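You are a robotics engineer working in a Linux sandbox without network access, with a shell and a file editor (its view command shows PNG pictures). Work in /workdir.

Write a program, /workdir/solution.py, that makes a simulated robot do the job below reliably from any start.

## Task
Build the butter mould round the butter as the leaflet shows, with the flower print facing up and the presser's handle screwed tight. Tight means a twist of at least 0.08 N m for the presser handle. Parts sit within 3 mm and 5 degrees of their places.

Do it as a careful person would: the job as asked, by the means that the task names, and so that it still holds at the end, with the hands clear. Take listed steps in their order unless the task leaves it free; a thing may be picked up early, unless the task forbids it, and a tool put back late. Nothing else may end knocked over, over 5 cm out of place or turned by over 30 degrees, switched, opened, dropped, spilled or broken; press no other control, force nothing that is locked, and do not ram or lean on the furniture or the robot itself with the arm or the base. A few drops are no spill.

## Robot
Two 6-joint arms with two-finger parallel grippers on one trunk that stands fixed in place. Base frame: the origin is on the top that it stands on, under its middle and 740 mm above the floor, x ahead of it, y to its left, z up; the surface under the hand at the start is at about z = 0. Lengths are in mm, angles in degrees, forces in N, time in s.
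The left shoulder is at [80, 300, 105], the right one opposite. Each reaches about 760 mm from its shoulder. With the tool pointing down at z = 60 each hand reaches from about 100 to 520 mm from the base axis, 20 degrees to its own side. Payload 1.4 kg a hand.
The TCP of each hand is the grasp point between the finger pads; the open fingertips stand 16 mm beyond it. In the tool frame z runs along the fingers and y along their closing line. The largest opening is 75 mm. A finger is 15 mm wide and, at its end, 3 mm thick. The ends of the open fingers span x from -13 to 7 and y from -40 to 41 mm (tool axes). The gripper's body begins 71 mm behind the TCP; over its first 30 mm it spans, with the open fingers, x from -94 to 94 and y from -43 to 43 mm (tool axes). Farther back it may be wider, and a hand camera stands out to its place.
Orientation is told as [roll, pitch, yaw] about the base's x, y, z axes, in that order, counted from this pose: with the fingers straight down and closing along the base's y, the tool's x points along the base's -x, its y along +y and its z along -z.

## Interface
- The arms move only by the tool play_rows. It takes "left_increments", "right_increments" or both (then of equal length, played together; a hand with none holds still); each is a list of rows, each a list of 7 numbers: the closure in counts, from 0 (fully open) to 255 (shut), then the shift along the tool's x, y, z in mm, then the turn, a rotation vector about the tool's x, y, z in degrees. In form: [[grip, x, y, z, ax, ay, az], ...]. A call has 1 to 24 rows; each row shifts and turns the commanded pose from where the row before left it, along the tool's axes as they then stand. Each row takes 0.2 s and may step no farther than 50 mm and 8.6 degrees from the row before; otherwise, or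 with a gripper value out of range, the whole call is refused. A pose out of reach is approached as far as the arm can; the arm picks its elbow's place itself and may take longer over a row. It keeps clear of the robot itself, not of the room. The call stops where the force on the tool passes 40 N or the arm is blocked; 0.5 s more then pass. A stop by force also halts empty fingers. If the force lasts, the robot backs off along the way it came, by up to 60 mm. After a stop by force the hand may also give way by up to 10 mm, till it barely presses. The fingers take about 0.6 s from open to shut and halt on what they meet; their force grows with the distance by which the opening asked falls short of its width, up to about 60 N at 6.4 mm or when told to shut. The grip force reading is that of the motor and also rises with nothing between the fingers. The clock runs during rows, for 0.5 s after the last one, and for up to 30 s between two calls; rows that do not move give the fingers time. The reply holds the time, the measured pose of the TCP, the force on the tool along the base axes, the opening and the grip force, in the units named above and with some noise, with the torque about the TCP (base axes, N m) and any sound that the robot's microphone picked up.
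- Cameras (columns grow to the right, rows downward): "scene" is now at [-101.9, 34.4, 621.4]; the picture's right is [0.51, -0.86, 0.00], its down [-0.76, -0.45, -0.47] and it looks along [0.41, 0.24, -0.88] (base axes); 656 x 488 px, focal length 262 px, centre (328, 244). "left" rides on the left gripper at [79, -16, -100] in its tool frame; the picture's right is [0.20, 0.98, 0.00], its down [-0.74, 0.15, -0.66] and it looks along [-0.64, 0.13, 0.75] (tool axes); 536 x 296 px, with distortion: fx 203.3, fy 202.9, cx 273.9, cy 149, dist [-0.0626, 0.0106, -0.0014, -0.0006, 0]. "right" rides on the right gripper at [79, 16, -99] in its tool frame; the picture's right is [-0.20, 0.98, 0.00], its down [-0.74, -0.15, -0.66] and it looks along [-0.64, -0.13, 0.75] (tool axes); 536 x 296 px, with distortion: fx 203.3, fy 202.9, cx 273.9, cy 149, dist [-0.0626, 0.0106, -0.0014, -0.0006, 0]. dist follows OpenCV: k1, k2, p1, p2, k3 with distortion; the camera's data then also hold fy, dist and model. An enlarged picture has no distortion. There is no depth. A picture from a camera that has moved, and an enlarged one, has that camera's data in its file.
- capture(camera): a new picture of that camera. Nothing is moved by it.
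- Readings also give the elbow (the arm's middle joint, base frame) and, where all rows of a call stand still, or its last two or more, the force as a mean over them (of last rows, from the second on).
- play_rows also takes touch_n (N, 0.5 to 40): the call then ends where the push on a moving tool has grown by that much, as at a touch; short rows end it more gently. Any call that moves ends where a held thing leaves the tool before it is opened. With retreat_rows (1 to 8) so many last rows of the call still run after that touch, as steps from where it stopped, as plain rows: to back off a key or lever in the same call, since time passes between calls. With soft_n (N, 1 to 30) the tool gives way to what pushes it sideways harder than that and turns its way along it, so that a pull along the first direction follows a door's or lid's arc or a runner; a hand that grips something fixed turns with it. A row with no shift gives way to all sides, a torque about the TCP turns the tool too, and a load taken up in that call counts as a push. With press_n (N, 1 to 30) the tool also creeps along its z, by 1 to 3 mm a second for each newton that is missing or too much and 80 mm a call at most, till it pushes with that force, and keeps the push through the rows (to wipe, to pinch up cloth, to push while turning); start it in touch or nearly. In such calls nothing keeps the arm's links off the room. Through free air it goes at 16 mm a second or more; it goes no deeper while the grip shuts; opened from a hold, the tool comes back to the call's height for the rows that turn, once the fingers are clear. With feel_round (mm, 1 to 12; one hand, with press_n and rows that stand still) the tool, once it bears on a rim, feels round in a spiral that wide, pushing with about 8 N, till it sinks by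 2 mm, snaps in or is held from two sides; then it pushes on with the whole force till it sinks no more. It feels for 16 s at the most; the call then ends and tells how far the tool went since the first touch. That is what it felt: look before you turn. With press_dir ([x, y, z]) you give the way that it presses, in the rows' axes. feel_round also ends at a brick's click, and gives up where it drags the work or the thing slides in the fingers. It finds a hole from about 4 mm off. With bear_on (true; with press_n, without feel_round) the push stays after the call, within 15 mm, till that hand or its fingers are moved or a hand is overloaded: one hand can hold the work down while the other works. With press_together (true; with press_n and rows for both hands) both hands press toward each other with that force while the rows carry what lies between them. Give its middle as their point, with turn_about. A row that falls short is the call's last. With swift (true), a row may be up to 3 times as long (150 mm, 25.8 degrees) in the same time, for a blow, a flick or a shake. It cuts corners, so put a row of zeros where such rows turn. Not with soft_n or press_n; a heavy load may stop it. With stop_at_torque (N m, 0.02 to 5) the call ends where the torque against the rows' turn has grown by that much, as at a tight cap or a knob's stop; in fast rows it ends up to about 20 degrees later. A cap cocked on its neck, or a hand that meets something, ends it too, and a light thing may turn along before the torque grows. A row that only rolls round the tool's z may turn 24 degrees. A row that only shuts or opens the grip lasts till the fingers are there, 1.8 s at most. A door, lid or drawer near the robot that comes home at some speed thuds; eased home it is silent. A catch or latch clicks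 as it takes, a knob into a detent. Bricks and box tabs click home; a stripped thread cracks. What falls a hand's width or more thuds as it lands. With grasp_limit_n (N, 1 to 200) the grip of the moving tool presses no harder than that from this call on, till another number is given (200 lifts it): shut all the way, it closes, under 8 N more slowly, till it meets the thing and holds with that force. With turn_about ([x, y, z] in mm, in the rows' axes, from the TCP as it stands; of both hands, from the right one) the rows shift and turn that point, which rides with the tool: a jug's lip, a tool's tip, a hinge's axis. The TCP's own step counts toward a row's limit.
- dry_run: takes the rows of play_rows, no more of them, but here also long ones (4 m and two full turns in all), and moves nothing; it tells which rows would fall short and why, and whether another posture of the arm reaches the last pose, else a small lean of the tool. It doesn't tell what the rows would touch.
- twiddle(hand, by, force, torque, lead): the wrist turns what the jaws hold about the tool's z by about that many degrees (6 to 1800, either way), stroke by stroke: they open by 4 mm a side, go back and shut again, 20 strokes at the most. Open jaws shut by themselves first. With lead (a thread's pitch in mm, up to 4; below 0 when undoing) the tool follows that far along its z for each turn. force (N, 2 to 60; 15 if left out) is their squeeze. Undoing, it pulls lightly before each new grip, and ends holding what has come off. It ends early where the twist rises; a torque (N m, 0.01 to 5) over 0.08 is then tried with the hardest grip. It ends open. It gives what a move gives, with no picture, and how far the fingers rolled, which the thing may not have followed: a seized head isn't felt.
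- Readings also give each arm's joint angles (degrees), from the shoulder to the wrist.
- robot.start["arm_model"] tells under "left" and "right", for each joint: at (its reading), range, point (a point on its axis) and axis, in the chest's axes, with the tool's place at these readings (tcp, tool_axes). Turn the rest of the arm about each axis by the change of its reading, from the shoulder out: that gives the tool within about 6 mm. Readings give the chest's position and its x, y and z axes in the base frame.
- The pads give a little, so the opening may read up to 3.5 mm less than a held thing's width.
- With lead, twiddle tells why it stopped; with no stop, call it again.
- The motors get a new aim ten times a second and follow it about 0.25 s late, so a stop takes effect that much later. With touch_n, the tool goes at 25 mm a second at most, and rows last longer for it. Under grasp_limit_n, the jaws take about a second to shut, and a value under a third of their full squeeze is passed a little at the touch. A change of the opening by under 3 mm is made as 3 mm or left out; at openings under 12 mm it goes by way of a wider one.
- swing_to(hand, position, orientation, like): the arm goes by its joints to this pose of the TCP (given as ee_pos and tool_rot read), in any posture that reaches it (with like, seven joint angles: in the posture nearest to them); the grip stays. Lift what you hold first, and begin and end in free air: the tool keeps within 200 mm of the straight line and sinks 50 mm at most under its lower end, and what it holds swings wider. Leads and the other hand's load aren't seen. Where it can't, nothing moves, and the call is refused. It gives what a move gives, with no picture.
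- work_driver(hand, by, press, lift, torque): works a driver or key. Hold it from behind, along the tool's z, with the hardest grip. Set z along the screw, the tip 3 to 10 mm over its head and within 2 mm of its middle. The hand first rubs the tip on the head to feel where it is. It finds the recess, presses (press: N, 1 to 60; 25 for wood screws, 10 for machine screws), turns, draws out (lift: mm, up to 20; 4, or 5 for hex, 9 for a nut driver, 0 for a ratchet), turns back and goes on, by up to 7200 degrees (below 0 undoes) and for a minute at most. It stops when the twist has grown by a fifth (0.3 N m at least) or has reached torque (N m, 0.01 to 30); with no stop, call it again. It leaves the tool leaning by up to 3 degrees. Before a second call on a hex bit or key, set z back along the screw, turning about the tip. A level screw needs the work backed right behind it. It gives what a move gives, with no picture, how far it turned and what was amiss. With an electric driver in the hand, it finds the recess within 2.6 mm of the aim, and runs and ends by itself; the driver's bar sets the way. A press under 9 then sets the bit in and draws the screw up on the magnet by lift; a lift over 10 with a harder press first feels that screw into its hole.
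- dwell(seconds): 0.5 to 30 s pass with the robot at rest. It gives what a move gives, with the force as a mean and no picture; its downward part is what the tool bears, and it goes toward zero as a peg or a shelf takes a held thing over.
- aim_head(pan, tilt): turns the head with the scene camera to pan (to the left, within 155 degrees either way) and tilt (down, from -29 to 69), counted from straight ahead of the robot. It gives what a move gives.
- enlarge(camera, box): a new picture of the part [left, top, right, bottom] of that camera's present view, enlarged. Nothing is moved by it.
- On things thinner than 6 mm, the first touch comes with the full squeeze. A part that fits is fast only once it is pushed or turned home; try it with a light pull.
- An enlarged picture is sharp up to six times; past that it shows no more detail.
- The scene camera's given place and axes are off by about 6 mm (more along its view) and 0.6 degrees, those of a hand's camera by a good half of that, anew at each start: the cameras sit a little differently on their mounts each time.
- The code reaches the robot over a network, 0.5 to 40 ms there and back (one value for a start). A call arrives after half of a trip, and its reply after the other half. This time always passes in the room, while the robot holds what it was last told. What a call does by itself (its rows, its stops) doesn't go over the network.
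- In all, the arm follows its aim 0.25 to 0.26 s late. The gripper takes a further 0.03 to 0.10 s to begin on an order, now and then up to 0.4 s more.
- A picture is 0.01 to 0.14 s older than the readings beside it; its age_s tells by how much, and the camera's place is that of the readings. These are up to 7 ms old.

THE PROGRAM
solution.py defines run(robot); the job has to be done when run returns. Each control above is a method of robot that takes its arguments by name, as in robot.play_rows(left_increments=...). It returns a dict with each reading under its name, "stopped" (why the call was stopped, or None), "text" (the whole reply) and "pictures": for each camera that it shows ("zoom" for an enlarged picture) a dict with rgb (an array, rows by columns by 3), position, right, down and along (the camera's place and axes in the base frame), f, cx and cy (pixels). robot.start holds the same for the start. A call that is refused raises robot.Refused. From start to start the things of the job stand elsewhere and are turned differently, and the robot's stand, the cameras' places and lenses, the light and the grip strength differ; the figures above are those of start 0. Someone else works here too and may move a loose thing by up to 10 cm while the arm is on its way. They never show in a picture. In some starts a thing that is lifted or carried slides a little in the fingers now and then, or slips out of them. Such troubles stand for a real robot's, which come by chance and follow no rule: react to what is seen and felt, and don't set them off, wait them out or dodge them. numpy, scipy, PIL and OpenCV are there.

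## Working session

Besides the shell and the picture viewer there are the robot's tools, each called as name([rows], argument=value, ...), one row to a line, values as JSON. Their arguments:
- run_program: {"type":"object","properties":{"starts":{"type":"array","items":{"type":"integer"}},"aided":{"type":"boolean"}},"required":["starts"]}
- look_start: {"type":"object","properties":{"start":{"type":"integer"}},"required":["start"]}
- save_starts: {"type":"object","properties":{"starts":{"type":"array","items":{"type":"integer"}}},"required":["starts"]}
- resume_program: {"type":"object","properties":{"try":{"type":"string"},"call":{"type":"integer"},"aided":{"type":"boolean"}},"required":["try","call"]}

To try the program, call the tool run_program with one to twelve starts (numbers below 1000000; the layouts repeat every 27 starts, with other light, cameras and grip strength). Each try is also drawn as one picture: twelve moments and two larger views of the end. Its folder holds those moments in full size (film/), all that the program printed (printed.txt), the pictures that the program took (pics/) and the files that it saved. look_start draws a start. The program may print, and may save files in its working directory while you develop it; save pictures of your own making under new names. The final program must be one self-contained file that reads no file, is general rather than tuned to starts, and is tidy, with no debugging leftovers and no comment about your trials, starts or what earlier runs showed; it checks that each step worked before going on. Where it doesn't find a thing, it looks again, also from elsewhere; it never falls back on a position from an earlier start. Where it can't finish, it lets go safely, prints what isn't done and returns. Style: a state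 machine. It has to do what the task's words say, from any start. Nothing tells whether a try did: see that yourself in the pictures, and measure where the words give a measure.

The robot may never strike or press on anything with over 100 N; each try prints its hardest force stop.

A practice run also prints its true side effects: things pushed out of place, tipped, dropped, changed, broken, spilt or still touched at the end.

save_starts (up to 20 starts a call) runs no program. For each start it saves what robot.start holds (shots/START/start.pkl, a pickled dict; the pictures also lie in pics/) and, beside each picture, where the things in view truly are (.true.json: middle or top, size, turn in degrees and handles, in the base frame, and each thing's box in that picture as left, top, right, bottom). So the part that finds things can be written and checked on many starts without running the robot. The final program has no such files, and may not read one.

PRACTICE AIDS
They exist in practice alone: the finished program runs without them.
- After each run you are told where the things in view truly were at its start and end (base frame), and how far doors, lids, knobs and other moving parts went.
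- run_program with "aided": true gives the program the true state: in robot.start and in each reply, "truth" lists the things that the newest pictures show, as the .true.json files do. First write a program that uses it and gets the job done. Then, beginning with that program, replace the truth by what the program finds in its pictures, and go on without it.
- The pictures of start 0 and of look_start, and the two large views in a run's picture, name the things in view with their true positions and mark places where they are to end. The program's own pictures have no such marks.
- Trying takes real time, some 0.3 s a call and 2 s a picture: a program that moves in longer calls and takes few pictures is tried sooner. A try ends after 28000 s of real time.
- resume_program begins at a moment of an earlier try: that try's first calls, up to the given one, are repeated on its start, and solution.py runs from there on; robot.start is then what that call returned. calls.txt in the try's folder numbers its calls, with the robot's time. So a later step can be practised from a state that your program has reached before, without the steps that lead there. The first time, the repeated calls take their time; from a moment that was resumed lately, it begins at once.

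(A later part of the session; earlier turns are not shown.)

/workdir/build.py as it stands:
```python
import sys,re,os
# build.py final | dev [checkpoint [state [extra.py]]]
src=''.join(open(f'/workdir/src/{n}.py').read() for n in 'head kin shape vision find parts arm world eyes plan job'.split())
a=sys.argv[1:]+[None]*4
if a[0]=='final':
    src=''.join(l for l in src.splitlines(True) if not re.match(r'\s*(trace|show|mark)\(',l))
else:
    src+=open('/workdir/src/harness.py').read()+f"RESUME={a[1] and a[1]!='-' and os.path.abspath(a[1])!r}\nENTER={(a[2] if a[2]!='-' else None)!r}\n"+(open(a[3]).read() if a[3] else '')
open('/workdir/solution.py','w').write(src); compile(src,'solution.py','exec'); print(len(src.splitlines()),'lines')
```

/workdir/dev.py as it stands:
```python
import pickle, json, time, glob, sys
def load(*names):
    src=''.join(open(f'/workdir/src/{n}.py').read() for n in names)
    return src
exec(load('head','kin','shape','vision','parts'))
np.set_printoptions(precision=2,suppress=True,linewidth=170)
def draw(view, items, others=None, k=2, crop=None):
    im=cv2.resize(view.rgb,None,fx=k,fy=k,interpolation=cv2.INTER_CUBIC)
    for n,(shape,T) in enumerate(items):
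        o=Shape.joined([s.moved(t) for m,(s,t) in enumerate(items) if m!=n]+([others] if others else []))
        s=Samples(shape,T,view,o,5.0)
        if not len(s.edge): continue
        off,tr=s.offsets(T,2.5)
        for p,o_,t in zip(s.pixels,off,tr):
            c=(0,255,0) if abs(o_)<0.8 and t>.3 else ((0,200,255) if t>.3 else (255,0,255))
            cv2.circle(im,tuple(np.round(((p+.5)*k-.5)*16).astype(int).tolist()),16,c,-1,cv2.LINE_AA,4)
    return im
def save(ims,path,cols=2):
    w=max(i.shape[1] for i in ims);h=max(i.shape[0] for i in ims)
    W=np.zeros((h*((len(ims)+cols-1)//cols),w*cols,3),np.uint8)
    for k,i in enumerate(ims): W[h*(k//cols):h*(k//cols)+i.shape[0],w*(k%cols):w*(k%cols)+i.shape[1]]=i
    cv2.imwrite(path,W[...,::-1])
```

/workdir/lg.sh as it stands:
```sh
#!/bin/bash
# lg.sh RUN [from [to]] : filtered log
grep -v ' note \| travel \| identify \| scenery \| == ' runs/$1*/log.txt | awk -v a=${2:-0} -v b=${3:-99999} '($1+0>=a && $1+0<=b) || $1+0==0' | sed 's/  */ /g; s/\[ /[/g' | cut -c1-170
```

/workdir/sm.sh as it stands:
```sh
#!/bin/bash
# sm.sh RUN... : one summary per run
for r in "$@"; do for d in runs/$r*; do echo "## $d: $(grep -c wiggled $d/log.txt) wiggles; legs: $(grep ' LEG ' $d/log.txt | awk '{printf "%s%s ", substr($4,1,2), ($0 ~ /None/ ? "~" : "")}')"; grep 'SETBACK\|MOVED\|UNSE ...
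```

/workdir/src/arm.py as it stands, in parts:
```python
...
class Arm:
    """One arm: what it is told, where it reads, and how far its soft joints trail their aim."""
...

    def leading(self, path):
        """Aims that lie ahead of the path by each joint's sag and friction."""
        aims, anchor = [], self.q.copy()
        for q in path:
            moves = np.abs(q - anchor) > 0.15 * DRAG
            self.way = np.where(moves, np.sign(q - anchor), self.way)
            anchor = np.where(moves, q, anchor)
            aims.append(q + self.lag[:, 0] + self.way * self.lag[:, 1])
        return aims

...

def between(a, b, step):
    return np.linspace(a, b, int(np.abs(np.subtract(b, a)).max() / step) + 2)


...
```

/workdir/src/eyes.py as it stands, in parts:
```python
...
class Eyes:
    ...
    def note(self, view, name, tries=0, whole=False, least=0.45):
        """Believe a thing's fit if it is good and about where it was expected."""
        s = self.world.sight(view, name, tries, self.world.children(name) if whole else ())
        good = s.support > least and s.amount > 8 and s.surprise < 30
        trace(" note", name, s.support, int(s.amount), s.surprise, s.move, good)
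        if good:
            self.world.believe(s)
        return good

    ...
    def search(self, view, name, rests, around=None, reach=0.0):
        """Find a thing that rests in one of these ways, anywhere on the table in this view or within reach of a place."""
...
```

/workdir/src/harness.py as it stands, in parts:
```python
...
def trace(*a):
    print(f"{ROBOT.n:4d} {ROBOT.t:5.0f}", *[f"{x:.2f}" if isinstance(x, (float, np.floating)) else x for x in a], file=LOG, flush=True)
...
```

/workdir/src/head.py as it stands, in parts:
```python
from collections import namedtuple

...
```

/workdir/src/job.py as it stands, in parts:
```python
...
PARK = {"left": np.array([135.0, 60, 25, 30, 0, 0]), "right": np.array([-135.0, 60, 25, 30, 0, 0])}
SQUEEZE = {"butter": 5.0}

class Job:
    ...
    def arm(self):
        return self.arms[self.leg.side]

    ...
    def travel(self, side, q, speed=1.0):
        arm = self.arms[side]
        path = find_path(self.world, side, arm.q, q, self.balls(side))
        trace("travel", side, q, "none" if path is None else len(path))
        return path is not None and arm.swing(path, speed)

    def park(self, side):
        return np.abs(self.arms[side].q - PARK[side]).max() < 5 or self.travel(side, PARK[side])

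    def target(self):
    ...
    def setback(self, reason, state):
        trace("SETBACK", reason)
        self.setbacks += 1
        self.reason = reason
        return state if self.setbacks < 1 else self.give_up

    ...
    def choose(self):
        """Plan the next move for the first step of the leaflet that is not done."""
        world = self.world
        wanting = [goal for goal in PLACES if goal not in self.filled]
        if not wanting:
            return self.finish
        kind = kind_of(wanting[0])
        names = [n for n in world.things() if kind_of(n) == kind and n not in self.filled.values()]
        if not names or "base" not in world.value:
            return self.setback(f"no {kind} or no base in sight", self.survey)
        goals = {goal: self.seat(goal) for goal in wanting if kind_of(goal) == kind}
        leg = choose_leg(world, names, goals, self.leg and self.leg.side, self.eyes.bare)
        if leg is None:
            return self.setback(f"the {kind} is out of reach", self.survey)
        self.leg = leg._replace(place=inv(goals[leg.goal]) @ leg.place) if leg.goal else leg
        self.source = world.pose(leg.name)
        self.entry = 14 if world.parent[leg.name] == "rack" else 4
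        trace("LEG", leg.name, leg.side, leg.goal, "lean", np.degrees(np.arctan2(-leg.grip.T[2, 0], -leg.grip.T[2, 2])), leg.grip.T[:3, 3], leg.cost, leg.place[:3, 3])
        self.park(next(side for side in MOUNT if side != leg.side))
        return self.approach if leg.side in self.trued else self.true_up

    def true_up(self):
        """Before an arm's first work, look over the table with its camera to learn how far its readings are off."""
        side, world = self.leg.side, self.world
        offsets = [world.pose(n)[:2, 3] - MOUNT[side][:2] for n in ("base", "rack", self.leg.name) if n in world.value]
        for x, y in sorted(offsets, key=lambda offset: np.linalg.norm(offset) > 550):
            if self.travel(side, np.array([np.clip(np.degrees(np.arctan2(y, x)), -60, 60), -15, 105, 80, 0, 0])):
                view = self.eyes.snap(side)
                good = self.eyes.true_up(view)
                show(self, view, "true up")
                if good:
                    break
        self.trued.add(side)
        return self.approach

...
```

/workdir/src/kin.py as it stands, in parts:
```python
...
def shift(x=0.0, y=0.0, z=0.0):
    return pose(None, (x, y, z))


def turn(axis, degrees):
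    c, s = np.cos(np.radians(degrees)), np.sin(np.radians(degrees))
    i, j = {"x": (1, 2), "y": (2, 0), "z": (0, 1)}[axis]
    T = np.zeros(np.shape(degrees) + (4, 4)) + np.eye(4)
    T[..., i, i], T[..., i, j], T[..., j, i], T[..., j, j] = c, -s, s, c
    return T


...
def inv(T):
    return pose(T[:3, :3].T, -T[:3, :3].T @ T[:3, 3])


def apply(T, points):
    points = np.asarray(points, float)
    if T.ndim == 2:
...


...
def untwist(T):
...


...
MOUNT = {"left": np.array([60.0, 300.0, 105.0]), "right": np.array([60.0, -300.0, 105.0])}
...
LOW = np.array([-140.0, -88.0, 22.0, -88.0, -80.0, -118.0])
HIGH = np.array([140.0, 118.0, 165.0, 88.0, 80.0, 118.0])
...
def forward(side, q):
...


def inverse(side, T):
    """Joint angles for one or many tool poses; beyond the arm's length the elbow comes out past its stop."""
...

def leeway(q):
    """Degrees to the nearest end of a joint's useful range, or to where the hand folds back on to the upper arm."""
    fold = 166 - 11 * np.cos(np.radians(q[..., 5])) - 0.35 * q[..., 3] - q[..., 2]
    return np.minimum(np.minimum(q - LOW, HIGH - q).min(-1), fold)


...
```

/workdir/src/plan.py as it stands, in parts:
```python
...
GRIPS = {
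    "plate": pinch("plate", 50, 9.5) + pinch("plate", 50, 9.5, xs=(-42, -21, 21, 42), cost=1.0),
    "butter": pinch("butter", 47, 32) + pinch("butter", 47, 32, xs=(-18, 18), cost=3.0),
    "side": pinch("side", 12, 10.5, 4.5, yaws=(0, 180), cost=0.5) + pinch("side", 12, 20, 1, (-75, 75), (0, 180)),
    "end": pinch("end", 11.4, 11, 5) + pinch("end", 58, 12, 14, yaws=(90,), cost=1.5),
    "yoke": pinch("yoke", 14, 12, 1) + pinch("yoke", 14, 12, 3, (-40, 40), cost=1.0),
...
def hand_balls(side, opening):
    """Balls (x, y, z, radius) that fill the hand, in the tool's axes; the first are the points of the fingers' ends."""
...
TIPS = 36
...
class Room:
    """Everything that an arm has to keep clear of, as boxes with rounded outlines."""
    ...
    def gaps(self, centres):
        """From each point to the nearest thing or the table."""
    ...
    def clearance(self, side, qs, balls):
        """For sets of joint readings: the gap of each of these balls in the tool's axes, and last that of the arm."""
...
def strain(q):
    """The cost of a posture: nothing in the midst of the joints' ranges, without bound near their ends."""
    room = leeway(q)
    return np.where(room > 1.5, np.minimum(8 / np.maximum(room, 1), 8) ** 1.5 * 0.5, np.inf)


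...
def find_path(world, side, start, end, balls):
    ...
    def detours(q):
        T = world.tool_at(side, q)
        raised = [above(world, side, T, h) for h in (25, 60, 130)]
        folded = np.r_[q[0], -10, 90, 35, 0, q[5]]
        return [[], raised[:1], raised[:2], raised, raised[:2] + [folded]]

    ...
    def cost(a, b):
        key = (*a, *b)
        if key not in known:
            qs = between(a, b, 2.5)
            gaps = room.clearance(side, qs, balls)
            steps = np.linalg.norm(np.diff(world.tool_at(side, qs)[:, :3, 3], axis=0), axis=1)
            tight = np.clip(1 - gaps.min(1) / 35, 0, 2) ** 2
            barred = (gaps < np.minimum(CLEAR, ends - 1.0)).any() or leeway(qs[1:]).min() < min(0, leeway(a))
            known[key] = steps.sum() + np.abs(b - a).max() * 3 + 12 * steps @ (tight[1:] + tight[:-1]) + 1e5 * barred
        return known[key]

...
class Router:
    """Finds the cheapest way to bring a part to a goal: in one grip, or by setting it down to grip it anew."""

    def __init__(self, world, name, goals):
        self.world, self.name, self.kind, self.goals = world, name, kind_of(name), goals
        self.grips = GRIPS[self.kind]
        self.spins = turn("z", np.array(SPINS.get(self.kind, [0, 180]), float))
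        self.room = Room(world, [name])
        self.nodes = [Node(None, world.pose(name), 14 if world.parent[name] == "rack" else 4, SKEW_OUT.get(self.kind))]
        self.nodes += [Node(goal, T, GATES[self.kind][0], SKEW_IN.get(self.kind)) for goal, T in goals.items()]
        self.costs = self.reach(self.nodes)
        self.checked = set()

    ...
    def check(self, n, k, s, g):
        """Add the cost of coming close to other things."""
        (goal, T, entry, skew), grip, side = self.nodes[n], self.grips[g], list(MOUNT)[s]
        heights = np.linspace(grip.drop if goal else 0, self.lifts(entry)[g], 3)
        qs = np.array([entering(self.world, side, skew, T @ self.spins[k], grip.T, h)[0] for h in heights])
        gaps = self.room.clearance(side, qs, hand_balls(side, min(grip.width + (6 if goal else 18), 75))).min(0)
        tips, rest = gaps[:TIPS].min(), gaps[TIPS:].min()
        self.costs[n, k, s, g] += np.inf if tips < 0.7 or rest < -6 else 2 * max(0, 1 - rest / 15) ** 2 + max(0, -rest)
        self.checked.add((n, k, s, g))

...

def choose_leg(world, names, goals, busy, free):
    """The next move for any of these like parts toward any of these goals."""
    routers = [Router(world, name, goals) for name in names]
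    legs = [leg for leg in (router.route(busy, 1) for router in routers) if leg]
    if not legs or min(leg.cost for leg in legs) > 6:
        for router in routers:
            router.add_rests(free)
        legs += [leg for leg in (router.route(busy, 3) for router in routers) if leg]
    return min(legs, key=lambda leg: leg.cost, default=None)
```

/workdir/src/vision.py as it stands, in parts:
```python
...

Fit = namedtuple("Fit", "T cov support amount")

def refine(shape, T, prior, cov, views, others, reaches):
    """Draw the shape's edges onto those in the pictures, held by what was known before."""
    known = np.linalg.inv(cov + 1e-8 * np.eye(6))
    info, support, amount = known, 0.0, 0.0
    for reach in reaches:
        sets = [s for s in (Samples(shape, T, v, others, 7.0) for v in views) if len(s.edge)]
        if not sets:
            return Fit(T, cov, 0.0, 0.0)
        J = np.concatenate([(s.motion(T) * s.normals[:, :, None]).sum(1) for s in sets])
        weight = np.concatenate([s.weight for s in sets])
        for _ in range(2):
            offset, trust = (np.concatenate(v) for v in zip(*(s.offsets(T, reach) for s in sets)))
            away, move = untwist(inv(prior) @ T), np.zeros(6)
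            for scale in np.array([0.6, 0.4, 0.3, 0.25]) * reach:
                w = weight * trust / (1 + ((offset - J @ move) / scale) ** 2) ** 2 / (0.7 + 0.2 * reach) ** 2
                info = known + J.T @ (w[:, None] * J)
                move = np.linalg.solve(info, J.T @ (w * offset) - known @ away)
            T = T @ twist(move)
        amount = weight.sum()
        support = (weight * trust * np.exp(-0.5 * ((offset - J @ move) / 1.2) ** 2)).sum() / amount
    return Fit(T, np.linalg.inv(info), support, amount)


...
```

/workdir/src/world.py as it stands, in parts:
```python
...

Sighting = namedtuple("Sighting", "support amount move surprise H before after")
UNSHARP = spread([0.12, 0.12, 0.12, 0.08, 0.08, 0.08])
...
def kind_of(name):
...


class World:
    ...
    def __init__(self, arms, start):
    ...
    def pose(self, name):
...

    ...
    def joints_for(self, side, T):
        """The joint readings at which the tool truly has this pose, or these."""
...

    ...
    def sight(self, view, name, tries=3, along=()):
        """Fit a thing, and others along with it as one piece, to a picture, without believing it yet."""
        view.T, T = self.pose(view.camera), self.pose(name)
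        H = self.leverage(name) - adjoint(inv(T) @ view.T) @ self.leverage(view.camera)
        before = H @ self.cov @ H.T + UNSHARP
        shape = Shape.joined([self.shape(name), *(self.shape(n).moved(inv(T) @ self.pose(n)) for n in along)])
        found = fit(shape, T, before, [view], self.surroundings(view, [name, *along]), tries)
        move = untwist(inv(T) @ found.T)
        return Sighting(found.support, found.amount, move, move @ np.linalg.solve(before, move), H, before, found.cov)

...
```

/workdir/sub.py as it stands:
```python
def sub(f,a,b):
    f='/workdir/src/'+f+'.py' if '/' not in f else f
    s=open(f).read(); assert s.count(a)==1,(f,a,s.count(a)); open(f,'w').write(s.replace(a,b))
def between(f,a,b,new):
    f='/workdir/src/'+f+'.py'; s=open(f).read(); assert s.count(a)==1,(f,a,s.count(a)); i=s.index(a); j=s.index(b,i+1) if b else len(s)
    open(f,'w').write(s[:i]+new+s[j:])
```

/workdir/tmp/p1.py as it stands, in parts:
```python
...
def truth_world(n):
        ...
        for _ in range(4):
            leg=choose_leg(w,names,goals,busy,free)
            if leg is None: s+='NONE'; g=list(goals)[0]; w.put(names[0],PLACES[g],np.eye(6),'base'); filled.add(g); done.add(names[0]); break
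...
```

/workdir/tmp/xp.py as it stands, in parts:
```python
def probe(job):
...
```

```bash
cd /workdir; python3 - <<'E'
import pickle
o=pickle.load(open('runs/014_start1/probe.pkl','rb'))
for k in (0,3,160): print(o[k][3][:700]); print(o[k][4]); print()
E
```

```text
right hand would fall short: row 12, 13, 14 (row 12: the arm would meet the robot's body; short by 4.0 mm and 0.0 degrees; no clear posture reaches the last pose from here; it does with the tool turned by [-24.0, 18.0, 0.0] degrees about the base axes)
{'stopped': None, 'right hand would fall short': "row 12, 13, 14 (row 12: the arm would meet the robot's body; short by 4.0 mm and 0.0 degrees; no clear posture reaches the last pose from here; it does with the tool turned by [-24.0, 18.0, 0.0] degrees about the base axes)"}

right hand would fall short: row 13, 14, 15, 16, 17, 18, 19 (row 13: the arm would meet the robot's body; short by 13.0 mm and 0.0 degrees; no clear posture reaches the last pose from here)
{'stopped': None, 'right hand would fall short': "row 13, 14, 15, 16, 17, 18, 19 (row 13: the arm would meet the robot's body; short by 13.0 mm and 0.0 degrees; no clear posture reaches the last pose from here)"}

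every row is in reach
{'stopped': None, 'every row is in reach': ''}
```

```bash
cd /workdir; cat > tmp/d4.py <<'E'
exec(open('dev.py').read()); exec(load('find','arm','world','eyes','plan')); import re
o=pickle.load(open('runs/014_start1/probe.pkl','rb'))
D={'own':[[],[]],'other':[[],[]]}
for what,side,qs,text,_ in o:
    m=re.search(r"\(row (\d+): ([^;]*);",text)
    if m is None: D[what][1].append(qs[-1]); continue
    k=int(m[1])-4
    if k<1: continue
    if 'body' in m[2]: D[what][0].append((qs[k-1],qs[k]))
    else: D[what][1].append(qs[k-1])
for what,side in(('own','right'),('other','left')):
    B=np.array(D[what][0]); OK=np.array(D[what][1]); print(what,len(B),len(OK))
    hb=hand_balls(side,68)
    def gap(q,h,r0):
        c=apply(forward(side,q),hb[:,:3]); c=c-[60,-300,0]
        d=np.hypot(np.hypot(c[...,0],c[...,1]),np.maximum(c[...,2]-h,0))-hb[:,3]
        return d
    for h in (60,105,130):
        g=gap(B[:,0],h,0); print(h,np.percentile(g.min(1),[0,10,25,50,75,90,100]), 'ok',np.percentile(gap(OK,h,0).min(1),[0,10,50]))
    g=gap(B[:,0],105,0); i=g.argmin(1)
    for k in np.unique(i): print('  ball',hb[k],np.sort(g.min(1)[i==k]).round(0))
    print(' leeway',np.percentile(leeway(B[:,0]),[0,10,50,90,100]))
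pickle.dump(D,open('tmp/D.pkl','wb'))
E
python3 tmp/d4.py
```

```text
own 115 27
60 [ 46.36  62.68  69.84  74.9   80.52  94.73 103.37] ok [49.26 58.42 67.4 ]
105 [ 44.86  56.06  61.03  65.31  71.05  76.94 100.6 ] ok [49.26 55.25 64.64]
130 [ 39.82  51.91  58.04  62.94  67.69  72.51 100.6 ] ok [49.26 55.25 63.99]
  ball [  6.5  -36.75  16.     0.  ] [46.]
  ball [ 6.5  36.75 16.    0.  ] [71. 94.]
  ball [ -2. -47. -45.  14.] [61. 63. 63. 65. 65. 66. 68. 69. 73.]
  ball [ -2.  47. -45.  14.] [57. 69. 70. 72. 85.]
  ball [-78. -46. -71.  21.] [ 56.  64.  65.  65.  95. 100.]
  ball [-78.  46. -71.  21.] [58. 59. 61. 61. 64. 67. 70.]
  ball [-44. -46. -71.  21.] [62. 62. 64. 66. 68. 68. 72.]
  ball [-44.  46. -71.  21.] [65. 67. 73. 73.]
  ball [-10. -46. -71.  21.] [48. 56. 57. 57. 59. 60. 62. 62. 63. 64. 64. 65. 67. 67. 68. 68. 68. 71.]
  ball [-10.  46. -71.  21.] [ 47.  54.  57.  61.  62.  62.  62.  63.  63.  63.  64.  65.  68.  68.  71.  71.  72.  76.  78.  84. 101.]
  ball [  87.   17. -107.   25.] [45. 49. 52. 54. 55. 55. 56. 57. 58. 58. 58. 59. 61. 63. 64. 64. 67. 67. 67. 68. 71. 72. 74. 74. 74. 74. 74. 76. 76. 77. 77. 79. 80. 82. 90.]
 leeway [-10.15  -8.98  -4.94   0.15   3.45]
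other 99 25
60 [ 43.86  64.22  76.76  87.34  97.45 105.08 182.19] ok [48.5  53.18 76.26]
105 [ 33.7   53.26  61.56  74.91  90.77  99.32 168.16] ok [25.41 32.59 51.94]
130 [ 17.88  48.1   56.64  71.68  87.04  97.92 164.67] ok [13.06 29.21 51.61]
  ball [-6. 34. 16.  0.] [92.]
  ball [  6.5  -36.75  16.     0.  ] [50.]
  ball [-52. -47. -45.  14.] [ 41.  62.  80.  91.  91. 106.]
  ball [-52.  47. -45.  14.] [87.]
  ball [ -2. -47. -45.  14.] [91. 97.]
  ball [-78. -46. -71.  21.] [ 51.  55.  58.  60.  61.  65.  66.  67.  67.  73.  73.  74.  74.  77.  78.  80.  81.  84.  88. 168.]
  ball [-78.   0. -71.  21.] [55. 60. 71. 76. 80. 99.]
  ball [-78.  46. -71.  21.] [ 51.  53.  56.  59.  59.  60.  65.  66.  66.  68.  70.  71.  72.  74.  78.  81.  87.  88.  92.  93. 108. 109. 110. 111. 112.]
  ball [-44. -46. -71.  21.] [34. 53. 66. 83. 95. 95.]
  ball [-44.  46. -71.  21.] [ 89.  91.  93. 105.]
  ball [-10. -46. -71.  21.] [ 34.  52.  54.  55.  67.  71.  73.  75.  82.  83.  84.  92.  92.  92.  94. 101.]
  ball [-10.  46. -71.  21.] [86.]
  ball [  87.  -17. -107.   25.] [ 34.  45.  54.  58.  65.  67.  76.  84.  87. 101.]
 leeway [ 3.58  8.13 23.2  51.77 57.9 ]
```

```bash
cd /workdir; cat > tmp/p5.py <<'E'
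exec(open('tmp/p1.py').read().split("if __name__")[0])
w=truth_world(1); room=Room(w,['plate']); T=w.pose('plate')
for side in MOUNT:
  for spin in (0,180):
    for g in GRIPS['plate']:
        tool=T@turn('z',spin)@g.T; q=w.joints_for(side,tool); q2=w.joints_for(side,shift(z=15)@tool)
        j=np.minimum(q-LOW,HIGH-q).min()
        if j<0: continue
        hb=hand_balls(side,68); gaps=room.clearance(side,q[None],hb)[0]; k=TIPS+gaps[TIPS:].argmin()
        if gaps[k]>-15: print(side,spin,g.T[0,3].round(),np.degrees(np.arctan2(-g.T[2,0],-g.T[2,2])).round(),q,'lee',leeway(q).round(1),leeway(q2).round(1),'gap',gaps[k].round(1),hb[k] if k<len(hb) else 'arm')
E
python3 tmp/p5.py
```

```text
right 0 4.0 -25.0 [-18.46   9.53 129.75  65.58   2.76   5.93] lee 2.4 2.8 gap -0.7 arm
right 0 3.0 -20.0 [-18.09   4.17 132.73  62.97   2.36   6.49] lee 0.3 0.9 gap 10.4 [  87.   17. -107.   25.]
right 0 3.0 -15.0 [-17.65  -1.33 135.75  60.45   1.9    7.1 ] lee -1.8 -1.1 gap 4.2 [  87.   17. -107.   25.]
right 0 2.0 -10.0 [-17.13  -6.97 138.81  58.07   1.36   7.75] lee -4.0 -3.1 gap -5.2 [  87.   17. -107.   25.]
right 0 1.0 -5.0 [-16.5  -12.78 141.88  55.85   0.74   8.47] lee -6.3 -5.2 gap -13.6 [  87.   17. -107.   25.]
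right 0 -38.0 -25.0 [-17.07   0.99 139.29  64.51   3.34   7.2 ] lee -6.8 -6.3 gap -9.6 [  87.   17. -107.   25.]
right 0 -17.0 -25.0 [-17.83   5.35 134.62  64.85   3.02   6.5 ] lee -2.3 -1.8 gap -0.6 arm
right 0 25.0 -25.0 [-18.99  13.58 124.66  66.63   2.54   5.45] lee 7.1 7.5 gap -8.8 [-78.   0. -71.  21.]
right 0 -18.0 -20.0 [-17.39  -0.27 137.35  62.75   2.6    7.16] lee -4.2 -3.6 gap -3.2 [  87.   17. -107.   25.]
right 0 24.0 -20.0 [-18.68   8.43 127.89  63.57   2.16   5.94] lee 4.9 5.5 gap -4.9 [-78.   0. -71.  21.]
right 0 -18.0 -15.0 [-16.85  -6.04 140.1   60.8    2.1    7.88] lee -6.3 -5.5 gap -12.4 [  87.   17. -107.   25.]
right 0 24.0 -15.0 [-18.31   3.16 131.18  60.56   1.73   6.46] lee 2.7 3.4 gap -0.2 [-78.   0. -71.  21.]
right 0 23.0 -10.0 [-17.88  -2.22 134.51  57.63   1.23   7.01] lee 0.4 1.3 gap 5.2 [-78.   0. -71.  21.]
right 0 22.0 -5.0 [-17.37  -7.75 137.89  54.82   0.66   7.6 ] lee -2.0 -1.0 gap 2.8 [  87.   17. -107.   25.]
right 0 43.0 -5.0 [-18.08  -2.98 133.64  54.3    0.6    6.89] lee 2.4 3.4 gap -9.7 [-78.   0. -71.  21.]
right 0 21.0 0.0 [-16.76 -13.43 141.29  52.14  -0.     8.24] lee -4.4 -3.3 gap -5.7 [  87.   17. -107.   25.]
right 0 42.0 0.0 [-17.58  -8.39 137.34  51.05  -0.     7.42] lee -0.1 1.0 gap -2.4 [-78.   0. -71.  21.]
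right 0 20.0 5.0 [-16.02 -19.42 144.51  49.97  -0.78   8.95] lee -6.9 -5.6 gap -13.2 [  87.   17. -107.   25.]
right 0 41.0 5.0 [-16.99 -14.05 140.89  48.21  -0.7    7.98] lee -2.7 -1.5 gap 3.3 [  87.   17. -107.   25.]
right 0 40.0 10.0 [-16.28 -19.87 144.43  45.55  -1.51   8.59] lee -5.3 -3.9 gap -4.2 [  87.   17. -107.   25.]
right 0 39.0 15.0 [-15.44 -25.88 147.97  43.11  -2.46   9.24] lee -7.9 -6.5 gap -10.6 [  87.   17. -107.   25.]
```

```bash
cd /workdir
python3 - <<'E'
from sub import *
sub('head','from collections import namedtuple','import re\nfrom collections import namedtuple')
sub('kin','''def leeway(q):
    """Degrees to the nearest end of a joint's useful range, or to where the hand folds back on to the upper arm."""
    fold = 166 - 11''','''def leeway(q, daring=0.0):
    """Degrees to the nearest end of a joint's useful range, or to where the hand may fold back on to the upper arm."""
    fold = 166 + daring - 11''')
sub('plan','''    room = leeway(q)
    return np.where(room > 1.5''','''    room = leeway(q, 6)
    return np.where(room > 1.5''')
sub('plan','''leeway(qs[1:]).min() < min(0, leeway(a))''','''leeway(qs[1:]).min() < min(1, leeway(start), leeway(end)) - 1''')
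sub('arm','''    def leading(self, path):''','''    def reaches(self, q):
        """Whether the robot would let the arm come down into this posture without meeting its own body."""
        raised = inverse(self.side, shift(z=30) @ forward(self.side, q))
        stops = [self.aim, folded(self.aim), folded(q), raised]
        path = [self.aim, *(p for a, b in zip(stops, stops[1:]) for p in np.linspace(a, b, 5)[1:]), q + self.lag[:, 0]]
        poses = forward(self.side, np.array(path))
        rows = [[self.grip, *untwist(inv(A) @ B).tolist()] for A, B in zip(poses, poses[1:])]
        try:
            text = self.robot.dry_run(**{self.side + "_increments": rows})["text"]
        except self.robot.Refused:
            return True
        return str(len(rows)) not in re.findall(r"\\d+", text.split("(")[0])

    def leading(self, path):''')
sub('arm','''def between(a, b, step):''','''def folded(q):
    return np.r_[q[0], -10, 90, 35, 0, q[5]]


def between(a, b, step):''')
sub('plan','''        folded = np.r_[q[0], -10, 90, 35, 0, q[5]]
        return [[], raised[:1], raised[:2], raised, raised[:2] + [folded]]''','''        return [[], raised[:1], raised[:2], raised, raised[:2] + [folded(q)]]''')
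sub('plan','''    def __init__(self, world, name, goals):
        self.world, self.name, self.kind, self.goals = world, name, kind_of(name), goals''','''    def __init__(self, world, name, goals, allowed):
        self.world, self.name, self.kind, self.goals, self.allowed = world, name, kind_of(name), goals, allowed''')
sub('plan','''        self.costs[n, k, s, g] += np.inf if tips < 0.7 or rest < -6 else 2 * max(0, 1 - rest / 15) ** 2 + max(0, -rest)
''','''        barred = tips < 0.7 or rest < -6 or not self.allowed(side, qs[0])
        self.costs[n, k, s, g] += np.inf if barred else 2 * max(0, 1 - rest / 15) ** 2 + max(0, -rest)
''')
sub('plan','''def choose_leg(world, names, goals, busy, free):''','''def choose_leg(world, names, goals, busy, free, allowed):''')
sub('plan','Router(world, name, goals) for','Router(world, name, goals, allowed) for')
sub('job','''    def park(self, side):
        return np.abs(self.arms[side].q - PARK[side]).max() < 5 or self.travel(side, PARK[side])
''','''    def parked(self, side):
        return np.abs(self.arms[side].q - PARK[side]).max() < 5

    def park(self, side):
        return self.parked(side) or self.travel(side, PARK[side])

    def allowed(self, side, q):
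        """Ask the robot about a posture close to its own body, and one a little closer still."""
        T = forward(side, q)
        toward = min((np.r_[at[:2] - T[:2, 3], 0] for at in (*MOUNT.values(), np.zeros(3))), key=np.linalg.norm)
        if np.linalg.norm(toward) > 270 and leeway(q, 5) > leeway(q) + 0 and leeway(q) > 3 or not self.parked(OTHER[side]):
            return True
        good = self.arms[side].reaches(inverse(side, shift(*6 * toward / np.linalg.norm(toward)) @ T))
        trace(" allowed", side, q, good)
        return good
''')
sub('job','''if np.linalg.norm(toward) > 270 and leeway(q, 5) > leeway(q) + 0 and leeway(q) > 3 or not''','''if np.linalg.norm(toward) > 270 and q[2] < 125 or not''')
sub('job','SQUEEZE = {','OTHER = {"left": "right", "right": "left"}\nSQUEEZE = {')
sub('job','self.leg and self.leg.side, self.eyes.bare)','self.leg and self.leg.side, self.eyes.bare, self.allowed)')
sub('job','''        self.park(next(side for side in MOUNT if side != leg.side))
        return self.approach''','''        if not self.parked(OTHER[leg.side]):
            return self.choose if self.park(OTHER[leg.side]) else self.setback("an arm is in the way", self.choose)
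        return self.approach''')
sub('job','''        self.trued.add(side)
        return self.approach''','''        self.trued.add(side)
        return self.choose''')
# weakest-direction diagnostic
sub('vision','Fit = namedtuple("Fit", "T cov support amount")','Fit = namedtuple("Fit", "T cov support amount weakest")')
sub('vision','return Fit(T, cov, 0.0, 0.0)','return Fit(T, cov, 0.0, 0.0, 0.0)')
sub('vision','''        amount = weight.sum()
        support = (weight * trust * np.exp(-0.5 * ((offset - J @ move) / 1.2) ** 2)).sum() / amount
    return Fit(T, np.linalg.inv(info), support, amount)''','''    met = weight * trust * np.exp(-0.5 * ((offset - J @ move) / 1.2) ** 2)
    borne, due = (J[:, :3].T @ (w[:, None] * J[:, :3]) + 3 * np.mean(J[:, :3] ** 2) * np.eye(3) for w in (met, weight))
    weakest = np.linalg.eigvals(np.linalg.solve(due, borne)).real.min()
    return Fit(T, np.linalg.inv(info), met.sum() / weight.sum(), weight.sum(), weakest)''')
sub('vision','''    info, support, amount = known, 0.0, 0.0
''','')
sub('world','"support amount move surprise H before after"','"support weakest amount move surprise H before after"')
sub('world','Sighting(found.support, found.amount,','Sighting(found.support, found.weakest, found.amount,')
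sub('eyes','trace(" note", name, s.support, int','trace(" note", name, s.support, s.weakest, int')
sub('/workdir/tmp/p1.py','choose_leg(w,names,goals,busy,free)','choose_leg(w,names,goals,busy,free,lambda s,q:True)')
E
python3 tmp/p1.py 1 3 0; python3 build.py dev
```

```text
1 pl:r-20>r15 bu:r15 si:l15 si:l15 en:l20 en:l25 yo:l15 yo:l20 pr:l25 ha:r-65>l-45>l10 3s
3 pl:l15 bu:l20 si:l30 si:r30 en:r30 en:r50 yo:l20 yo:? pr:r15 ha:r-45>r20(3) 2s
0 pl:l10 bu:l10 si:l15 si:l0>l20 en:l25 en:l25e yo:l15 yo:l-35o(6) pr:l15 ha:l50>l15 2s
1749 lines
```

run_program(starts=[0,1,3,9])

```text
start 0: the program ran to its end; ended at 87 s after 78 calls; force stops 0; side effects: bm butter broken; bm butter is still touched; picture: runs/015_start0/film.png
truly, at the start (base frame, mm): butter mould base middle [431.0, 371.0, 18.0], turned -9.0 degrees; flower print plate middle [83.0, 105.0, 6.0], turned -102.0 degrees; chilled butter block middle [480.0, 195.0, 24.0], turned -103.0 degrees; grooved side board middle [220.0, 466.0, 46.0], turned -122.0 degrees; end board middle [118.0, 475.0, 42.0], turned -32.0 degrees; clamping yoke middle [367.0, 770.0, 21.0], turned 70.0 degrees; grooved side board middle [181.0, 490.0, 46.0], turned -122.0 degrees; end board middle [167.0, 554.0, 42.0], turned -32.0 degrees; clamping yoke middle [242.0, 655.0, 21.0], turned -59.0 degrees; presser plate middle [168.0, -52.0, 15.0], turned 24.0 degrees; presser handle middle [343.0, -37.0, 17.0], turned -58.0 degrees; milk setting bowl middle [538.0, -160.0, 42.0], turned -94.0 degrees; butter saucer middle [311.0, 88.0, 6.0], turned -94.0 degrees; leaflet middle [682.0, 300.0, 133.0], turned -94.0 degrees; board rack middle [181.0, 490.0, 11.0], turned -122.0 degrees
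truly, at the end (base frame, mm): butter mould base middle [431.0, 371.0, 18.0], turned -9.0 degrees; flower print plate middle [431.0, 371.0, 34.0], turned -9.0 degrees; chilled butter block middle [474.0, 197.0, 25.0], turned -102.0 degrees; grooved side board middle [220.0, 466.0, 46.0], turned -122.0 degrees; end board middle [118.0, 475.0, 42.0], turned -32.0 degrees; clamping yoke middle [367.0, 770.0, 21.0], turned 70.0 degrees; grooved side board middle [181.0, 490.0, 46.0], turned -122.0 degrees; end board middle [167.0, 554.0, 42.0], turned -32.0 degrees; clamping yoke middle [242.0, 655.0, 21.0], turned -59.0 degrees; presser plate middle [168.0, -52.0, 15.0], turned 24.0 degrees; presser handle middle [343.0, -37.0, 17.0], turned -58.0 degrees; butter saucer middle [311.0, 88.0, 6.0], turned -94.0 degrees; leaflet middle [682.0, 300.0, 133.0], turned -94.0 degrees; milk setting bowl middle [538.0, -160.0, 42.0], turned -94.0 degrees; board rack middle [181.0, 490.0, 11.0], turned -122.0 degrees
Not done: lost the butter

start 1: the program ran to its end; ended at 122 s after 123 calls; force stops 0; side effects: bm butter is still touched; picture: runs/015_start1/film.png
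truly, at the start (base frame, mm): butter mould base middle [309.0, 75.0, 18.0], turned -98.0 degrees; flower print plate middle [182.0, -327.0, 6.0], turned -25.0 degrees; chilled butter block middle [238.0, -162.0, 28.0], turned -111.0 degrees; grooved side board middle [416.0, 346.0, 46.0], turned -99.0 degrees; end board middle [318.0, 314.0, 42.0], turned -9.0 degrees; clamping yoke middle [345.0, 550.0, 21.0], turned -129.0 degrees; grooved side board middle [371.0, 353.0, 46.0], turned -99.0 degrees; end board middle [333.0, 406.0, 42.0], turned -9.0 degrees; clamping yoke middle [517.0, 483.0, 21.0], turned -102.0 degrees; presser plate middle [115.0, 10.0, 15.0], turned 73.0 degrees; presser handle middle [396.0, -113.0, 17.0], turned 37.0 degrees; milk setting bowl middle [444.0, -456.0, 42.0], turned -105.0 degrees; butter saucer middle [238.0, -162.0, 6.0], turned -111.0 degrees; leaflet middle [586.0, -85.0, 133.0], turned -101.0 degrees; board rack middle [371.0, 353.0, 11.0], turned -99.0 degrees
truly, at the end (base frame, mm): butter mould base middle [309.0, 75.0, 18.0], turned -98.0 degrees; flower print plate middle [309.0, 75.0, 34.0], turned -98.0 degrees; chilled butter block middle [235.0, -164.0, 34.0], turned -111.0 degrees; grooved side board middle [416.0, 346.0, 46.0], turned -99.0 degrees; end board middle [318.0, 314.0, 42.0], turned -9.0 degrees; clamping yoke middle [345.0, 550.0, 21.0], turned -129.0 degrees; grooved side board middle [371.0, 353.0, 46.0], turned -99.0 degrees; end board middle [333.0, 406.0, 42.0], turned -9.0 degrees; clamping yoke middle [517.0, 483.0, 21.0], turned -102.0 degrees; presser plate middle [115.0, 10.0, 15.0], turned 73.0 degrees; presser handle middle [396.0, -113.0, 17.0], turned 37.0 degrees; butter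 saucer middle [238.0, -162.0, 6.0], turned -111.0 degrees; leaflet middle [586.0, -85.0, 133.0], turned -101.0 degrees; milk setting bowl middle [444.0, -456.0, 42.0], turned -105.0 degrees
Not done: lost the butter

start 3: the program ran to its end; ended at 71 s after 50 calls; force stops 0; side effects: none; picture: runs/015_start3/film.png
truly, at the start (base frame, mm): butter mould base middle [398.0, -45.0, 18.0], turned -11.0 degrees; flower print plate middle [119.0, -172.0, 6.0], turned 173.0 degrees; chilled butter block middle [194.0, 60.0, 24.0], turned 63.0 degrees; grooved side board middle [461.0, 156.0, 46.0], turned -114.0 degrees; end board middle [358.0, 150.0, 42.0], turned -24.0 degrees; clamping yoke middle [418.0, 333.0, 21.0], turned -71.0 degrees; grooved side board middle [419.0, 175.0, 46.0], turned -114.0 degrees; end board middle [396.0, 236.0, 42.0], turned -24.0 degrees; presser plate middle [160.0, -415.0, 15.0], turned 62.0 degrees; presser handle middle [348.0, -429.0, 17.0], turned -117.0 degrees; butter saucer middle [333.0, -264.0, 6.0], turned -91.0 degrees; board rack middle [419.0, 175.0, 11.0], turned -114.0 degrees; cream crock middle [606.0, 449.0, 97.0], turned -91.0 degrees; milk setting bowl middle [573.0, -500.0, 42.0], turned -91.0 degrees; leaflet middle [655.0, -58.0, 133.0], turned -92.0 degrees
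truly, at the end (base frame, mm): butter mould base middle [398.0, -45.0, 18.0], turned -11.0 degrees; flower print plate middle [119.0, -172.0, 6.0], turned 173.0 degrees; chilled butter block middle [194.0, 60.0, 24.0], turned 63.0 degrees; grooved side board middle [461.0, 156.0, 46.0], turned -114.0 degrees; end board middle [358.0, 150.0, 42.0], turned -24.0 degrees; clamping yoke middle [418.0, 333.0, 21.0], turned -71.0 degrees; grooved side board middle [419.0, 175.0, 46.0], turned -114.0 degrees; end board middle [396.0, 236.0, 42.0], turned -24.0 degrees; clamping yoke middle [191.0, 431.0, 21.0], turned 107.0 degrees; presser plate middle [160.0, -415.0, 15.0], turned 62.0 degrees; presser handle middle [348.0, -429.0, 17.0], turned -117.0 degrees; butter saucer middle [333.0, -264.0, 6.0], turned -91.0 degrees
Not done: no way down to the part

start 9: the program ran to its end; ended at 496 s after 420 calls; force stops 0; side effects: bm knob is still touched; picture: runs/015_start9/film.png
truly, at the start (base frame, mm): butter mould base middle [420.0, -217.0, 18.0], turned -89.0 degrees; flower print plate middle [280.0, -700.0, 6.0], turned 57.0 degrees; chilled butter block middle [233.0, -198.0, 24.0], turned -69.0 degrees; grooved side board middle [200.0, 59.0, 46.0], turned -52.0 degrees; end board middle [156.0, -35.0, 42.0], turned 38.0 degrees; clamping yoke middle [418.0, 142.0, 21.0], turned -174.0 degrees; grooved side board middle [163.0, 31.0, 46.0], turned -52.0 degrees; end board middle [98.0, 40.0, 42.0], turned 38.0 degrees; clamping yoke middle [316.0, 124.0, 21.0], turned -6.0 degrees; presser plate middle [177.0, -556.0, 15.0], turned -69.0 degrees; presser handle middle [390.0, -689.0, 17.0], turned 26.0 degrees; butter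 saucer middle [346.0, -479.0, 6.0], turned -87.0 degrees; leaflet middle [649.0, -256.0, 133.0], turned -98.0 degrees; cream crock middle [567.0, 253.0, 97.0], turned -87.0 degrees; board rack middle [163.0, 31.0, 11.0], turned -52.0 degrees
truly, at the end (base frame, mm): butter mould base middle [420.0, -217.0, 18.0], turned -89.0 degrees; grooved side board middle [452.0, -217.0, 58.0], turned -89.0 degrees; end board middle [419.0, -156.0, 62.0], turned -89.0 degrees; clamping yoke middle [419.0, -134.0, 87.0], turned 91.0 degrees; grooved side board middle [388.0, -218.0, 58.0], turned 91.0 degrees; end board middle [421.0, -279.0, 62.0], turned -89.0 degrees; clamping yoke middle [422.0, -301.0, 87.0], turned -89.0 degrees; presser plate middle [420.0, -219.0, 103.0], turned -88.0 degrees; presser handle middle [420.0, -219.0, 139.0], turned 17.0 degrees; leaflet middle [649.0, -256.0, 133.0], turned -98.0 degrees; butter saucer middle [346.0, -479.0, 6.0], turned -87.0 degrees; board rack middle [163.0, 30.0, 11.0], turned -52.0 degrees
```

```bash
cd /workdir; for s in 0 1; do grep -A30 'LEG butter' runs/015_start$s/log.txt | sed 's/  */ /g' | cut -c1-190; tail -5 runs/015_start$s/calls.txt | cut -c1-300; done; tail -22 runs/015_start3/log.txt | sed 's/  */ /g' | cut -c1-190; ./sm.sh 015_start9
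```

```text
 68 74 LEG butter left butter lean 5.00 [-0.87 0. 32.51] 0.22 [431.86 364.41 39.99]
 68 74 == approach butter
 69 75 travel left [-11.15 31.37 59.28 80.97 6.07 -86.67] 2
 71 79 note base 0.76 0.40 124 17.97 [-8.25 1.54 -4.17 0.37 1.26 -0.27] True
 71 79 note rack 0.56 0.47 113 3.81 [ 2.07 -0.19 2.05 -0.29 -0.02 0.26] True
 71 79 note butter 0.89 0.76 36 22.14 [ 0.73 -4.57 -0.43 0.39 0.02 0.54] True
 71 79 == grasp butter
 71 79 travel left [-11.18 31.78 72.49 67.07 5.9 -87.38] 2
 73 80 note butter 0.98 0.98 54 0.41 [ 0.14 -0.21 -0.64 0.04 -0.05 0.07] True
 74 80 note butter 0.98 0.98 53 1.06 [ 0.14 0.14 -0.4 -0.03 -0.17 0.05] True
 77 85 grasp [ 0.22 -0.97 -0.93 0.29 0.14 0.02] 45.50 3.20
 78 87 == carry butter
 78 87 SETBACK lost the butter
 78 87 == give_up butter
 78 87 END real 108.45 cpu 13.97
74 80.8 s enlarge
75 82.4 s play_rows
76 83.4 s play_rows
77 85.3 s play_rows
78 87.2 s play_rows
 113 110 LEG butter right butter lean 15.00 [-2.59 0. 33.14] 0.52 [308.03 70.98 39.94]
 113 110 == approach butter
 114 112 travel right [ 38.86 -15.62 113.68 66.73 7.17 -27.75] 1
 116 114 note base 0.74 0.67 94 2.68 [-1.76 -1.56 -1.62 -0. 0.1 -0.23] True
 116 114 note presser 0.82 0.77 49 1.25 [ 0.51 0.24 0.93 0.24 0.01 -0.09] True
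 116 114 note handle 0.70 0.67 15 0.03 [ 0.14 0.01 -0.07 0.03 -0.03 0. ] True
 116 114 note butter 0.95 0.95 32 1.30 [ 0.08 -0.72 -0.1 0.16 0.01 0.16] True
 116 114 == grasp butter
 116 114 travel right [ 38.28 -15.1 126.68 53.71 7.32 -28.08] 2
 118 116 note butter 0.94 0.92 48 0.77 [-0.11 -0.19 -0.78 0.04 -0.02 0.04] True
 119 116 note butter 0.93 0.94 65 1.68 [ 0.21 -0.2 0.18 0.03 0.02 -0.02] True
 122 120 grasp [-0.48 0.05 -0.17 0.3 -0.07 0.01] 45.40 3.50
 123 122 == carry butter
 123 122 SETBACK lost the butter
 123 122 == give_up butter
 123 122 END real 152.20 cpu 16.82
119 115.8 s enlarge
120 117.5 s play_rows
121 118.6 s play_rows
122 120.5 s play_rows
123 122.3 s play_rows
 39 55 == choose plate
 40 55 allowed left [-83.09 46.78 61.8 66.85 11.76 -76.31] False
 41 55 allowed left [-84.99 45.62 63.98 65.25 16.76 -77.95] False
 42 55 allowed right [ 63.05 -23.44 146.13 62.63 14.03 -111. ] False
 43 55 allowed left [-86.9 44.8 65.88 63.89 21.8 -79.61] False
 44 55 allowed left [-81.21 48.29 59.32 68.7 6.82 -74.66] True
 44 55 LEG plate left plate lean 10.00 [-1.74 0. 19.39] 0.88 [402.34 -42.19 28. ]
 44 55 == approach plate
 45 56 travel left [-81.19 46.03 45.22 82.06 6.76 -74.64] 7
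 49 69 note base 0.85 0.86 24 0.48 [-3.06 0.49 2.08 -0.14 0.04 -0.13] True
 49 69 note rack 0.72 0.70 118 1.26 [ 0.19 -1.68 -0.11 0.05 -0.13 0.27] True
 49 69 note butter 0.98 0.97 35 0.16 [-0.42 0.14 0.36 0.04 0.02 0.05] True
 49 69 note presser 0.73 0.60 42 3.57 [-2.13 0.72 4.44 -0.26 0.33 -0.04] True
 49 69 note yoke 2 0.77 0.77 20 0.05 [ 0.14 -0.04 0.15 -0.02 -0. 0.01] True
 49 69 note handle 0.73 0.74 12 0.02 [ 0.15 -0.03 -0.1 0. -0.03 -0.01] True
 49 69 note plate 0.98 0.97 54 0.20 [-0.09 -0.04 0.15 -0.01 -0.05 -0.01] True
 49 69 == grasp plate
 49 69 travel left [-81.16 48.68 52.51 74.72 6.9 -74.73] 1
 50 71 STOPPED reach , approached as far as the arm can: row 3 (row 3: the arm would meet the robot's body; short by 8.0 mm and 0.0 degrees) right_ee_pos: [-424.6, -787.5,
 50 71 SETBACK no way down to the part
 50 71 == give_up plate
 50 71 END real 70.97 cpu 9.61
## runs/015_start9: 0 wiggles; legs: pl pl bu si si en en yo yo pr ha~ ha~ ha~ ha~ ha ha 
 420 496 END real 689.43 cpu 71.47
```

```bash
cd /workdir; cp solution.py tmp/sol_015.py; cat > solution.py <<'E'
def run(robot):
    print(robot.start["text"][:1500])
    for k in range(2):
        r=robot.dwell(seconds=1); print(r["left_opening"], r["left_finger_force"], r["left_force"])
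E
grep -A14 'LEG butter' runs/015_start9/log.txt | grep ' grasp \['; ./lg.sh 015_start9 300 | grep -v ' fk \|allowed'
```

```text
  67    90 grasp [-0.47 -0.4   0.33  0.09 -0.15  0.07] 44.60 7.00
 300 330 CHECK yoke 2 True [0.09 0.49 0.51 -0.05 -0.15 -0.03]
 300 330 LEG presser right presser lean -5.00 [0.87 0. 21.46] 0.31 [417.07 -216.67 87.75]
 309 342 grasp [-0.5 0.75 -0.89 0.05 0.04 -0.12] 49.10 55.20
 315 350 watch True [-0.65 0.51 21.52 0.25 0.29 -0.12] in hand [-0.51 -0.03 -1.2 0.14 -0.07 -0.12]
 318 353 watch True [-0.93 -0.08 15.54 -0.03 0.24 -0.01] in hand [-0.5 -0.01 -1.2 0.23 -0.12 -0.1 ]
 321 355 watch True [-1.04 0.01 10.11 0.01 0.27 -0.05] in hand [-0.5 0.01 -1.2 0.29 -0.15 -0.09]
 322 357 pushed [-1.25 0.57 5.26 0.02 0.28 -0.05] [2.8, -0.8, 2.5]
 324 357 watch True [-1.12 0.53 4.74 0.04 0.31 -0.07] in hand [-0.5 0.01 -1.19 0.32 -0.16 -0.08]
 329 362 CHECK presser True [-0.91 0.66 0.95 0.37 0.02 -0.12]
 333 362 LEG handle right None lean 125.00 [-4.91 0. 31.56] 12.36 [300. 199.75 13.45]
 342 374 grasp [0.15 -0.47 -0.21 0.17 -0.15 0.01] 34.90 54.80
 349 389 watch True [-11.67 -1.38 2.75 -0.26 0.38 0.33] in hand [0.21 -0.01 0.9 -0.19 -0.25 -0.5 ]
 351 391 down [-0.99 -1.56 2.47 -0.12 -0.69 -0.21]
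 356 394 CHECK handle True [0.39 -1.86 2.3 -0.15 -1. -0.22]
 356 394 LEG handle left None lean 45.00 [-4.24 0. 39.24] 4.98 [390. 45. 0.]
 364 409 LEG handle left None lean 45.00 [-4.24 0. 39.24] 4.54 [390. 45. 0.]
 367 420 true_up ['rack', 'handle'] 0.76 142 1.32 [0.19 15.1 -4.75 1. 0.87 1.27]
 372 420 LEG handle left None lean 45.00 [-4.24 0. 39.24] 4.53 [390. 45. 0.]
 381 434 grasp [-0.74 0.34 -1.05 0.31 -0.19 0.41] 34.90 54.30
 387 446 watch True [-0.56 -1.61 10.96 -0.08 -0.49 -0.09] in hand [-1.2 0.04 0.67 -0.1 -1.24 -0.12]
 389 449 down [0.77 0.41 -0.98 0.11 -0.41 -0.12]
 394 452 CHECK handle True [-0.74 1.8 -0.76 -0.08 0.12 0.21]
 394 452 LEG handle right handle lean 10.00 [-1.04 0. 40.91] 1.64 [416.44 -217.78 103.73]
 397 464 LEG handle right handle lean 10.00 [-1.04 0. 40.91] 1.24 [416.44 -217.78 103.73]
 407 482 grasp [-4.7 -0.35 -1. -0.04 -1.06 -0.08] 34.00 55.00
 413 489 watch True [-0.12 1.64 28.19 0.56 0.37 -0.15] in hand [-3.22 -0.11 -0.92 0.63 -0.96 0.43]
 416 491 watch True [-0.18 0.24 27.57 0.54 0.18 -0.03] in hand [-3.18 -0.12 -0.97 0.63 -0.97 0.43]
 419 494 watch True [0.5 0.13 19.53 0.4 0.03 0.02] in hand [-3.18 -0.12 -0.99 0.61 -1.02 0.37]
 420 496 pushed [0.84 0.46 9.78 0.17 -0.05 -0.19] [3.5, 0.3, 2.9]
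 420 496 END real 689.43 cpu 71.47
```

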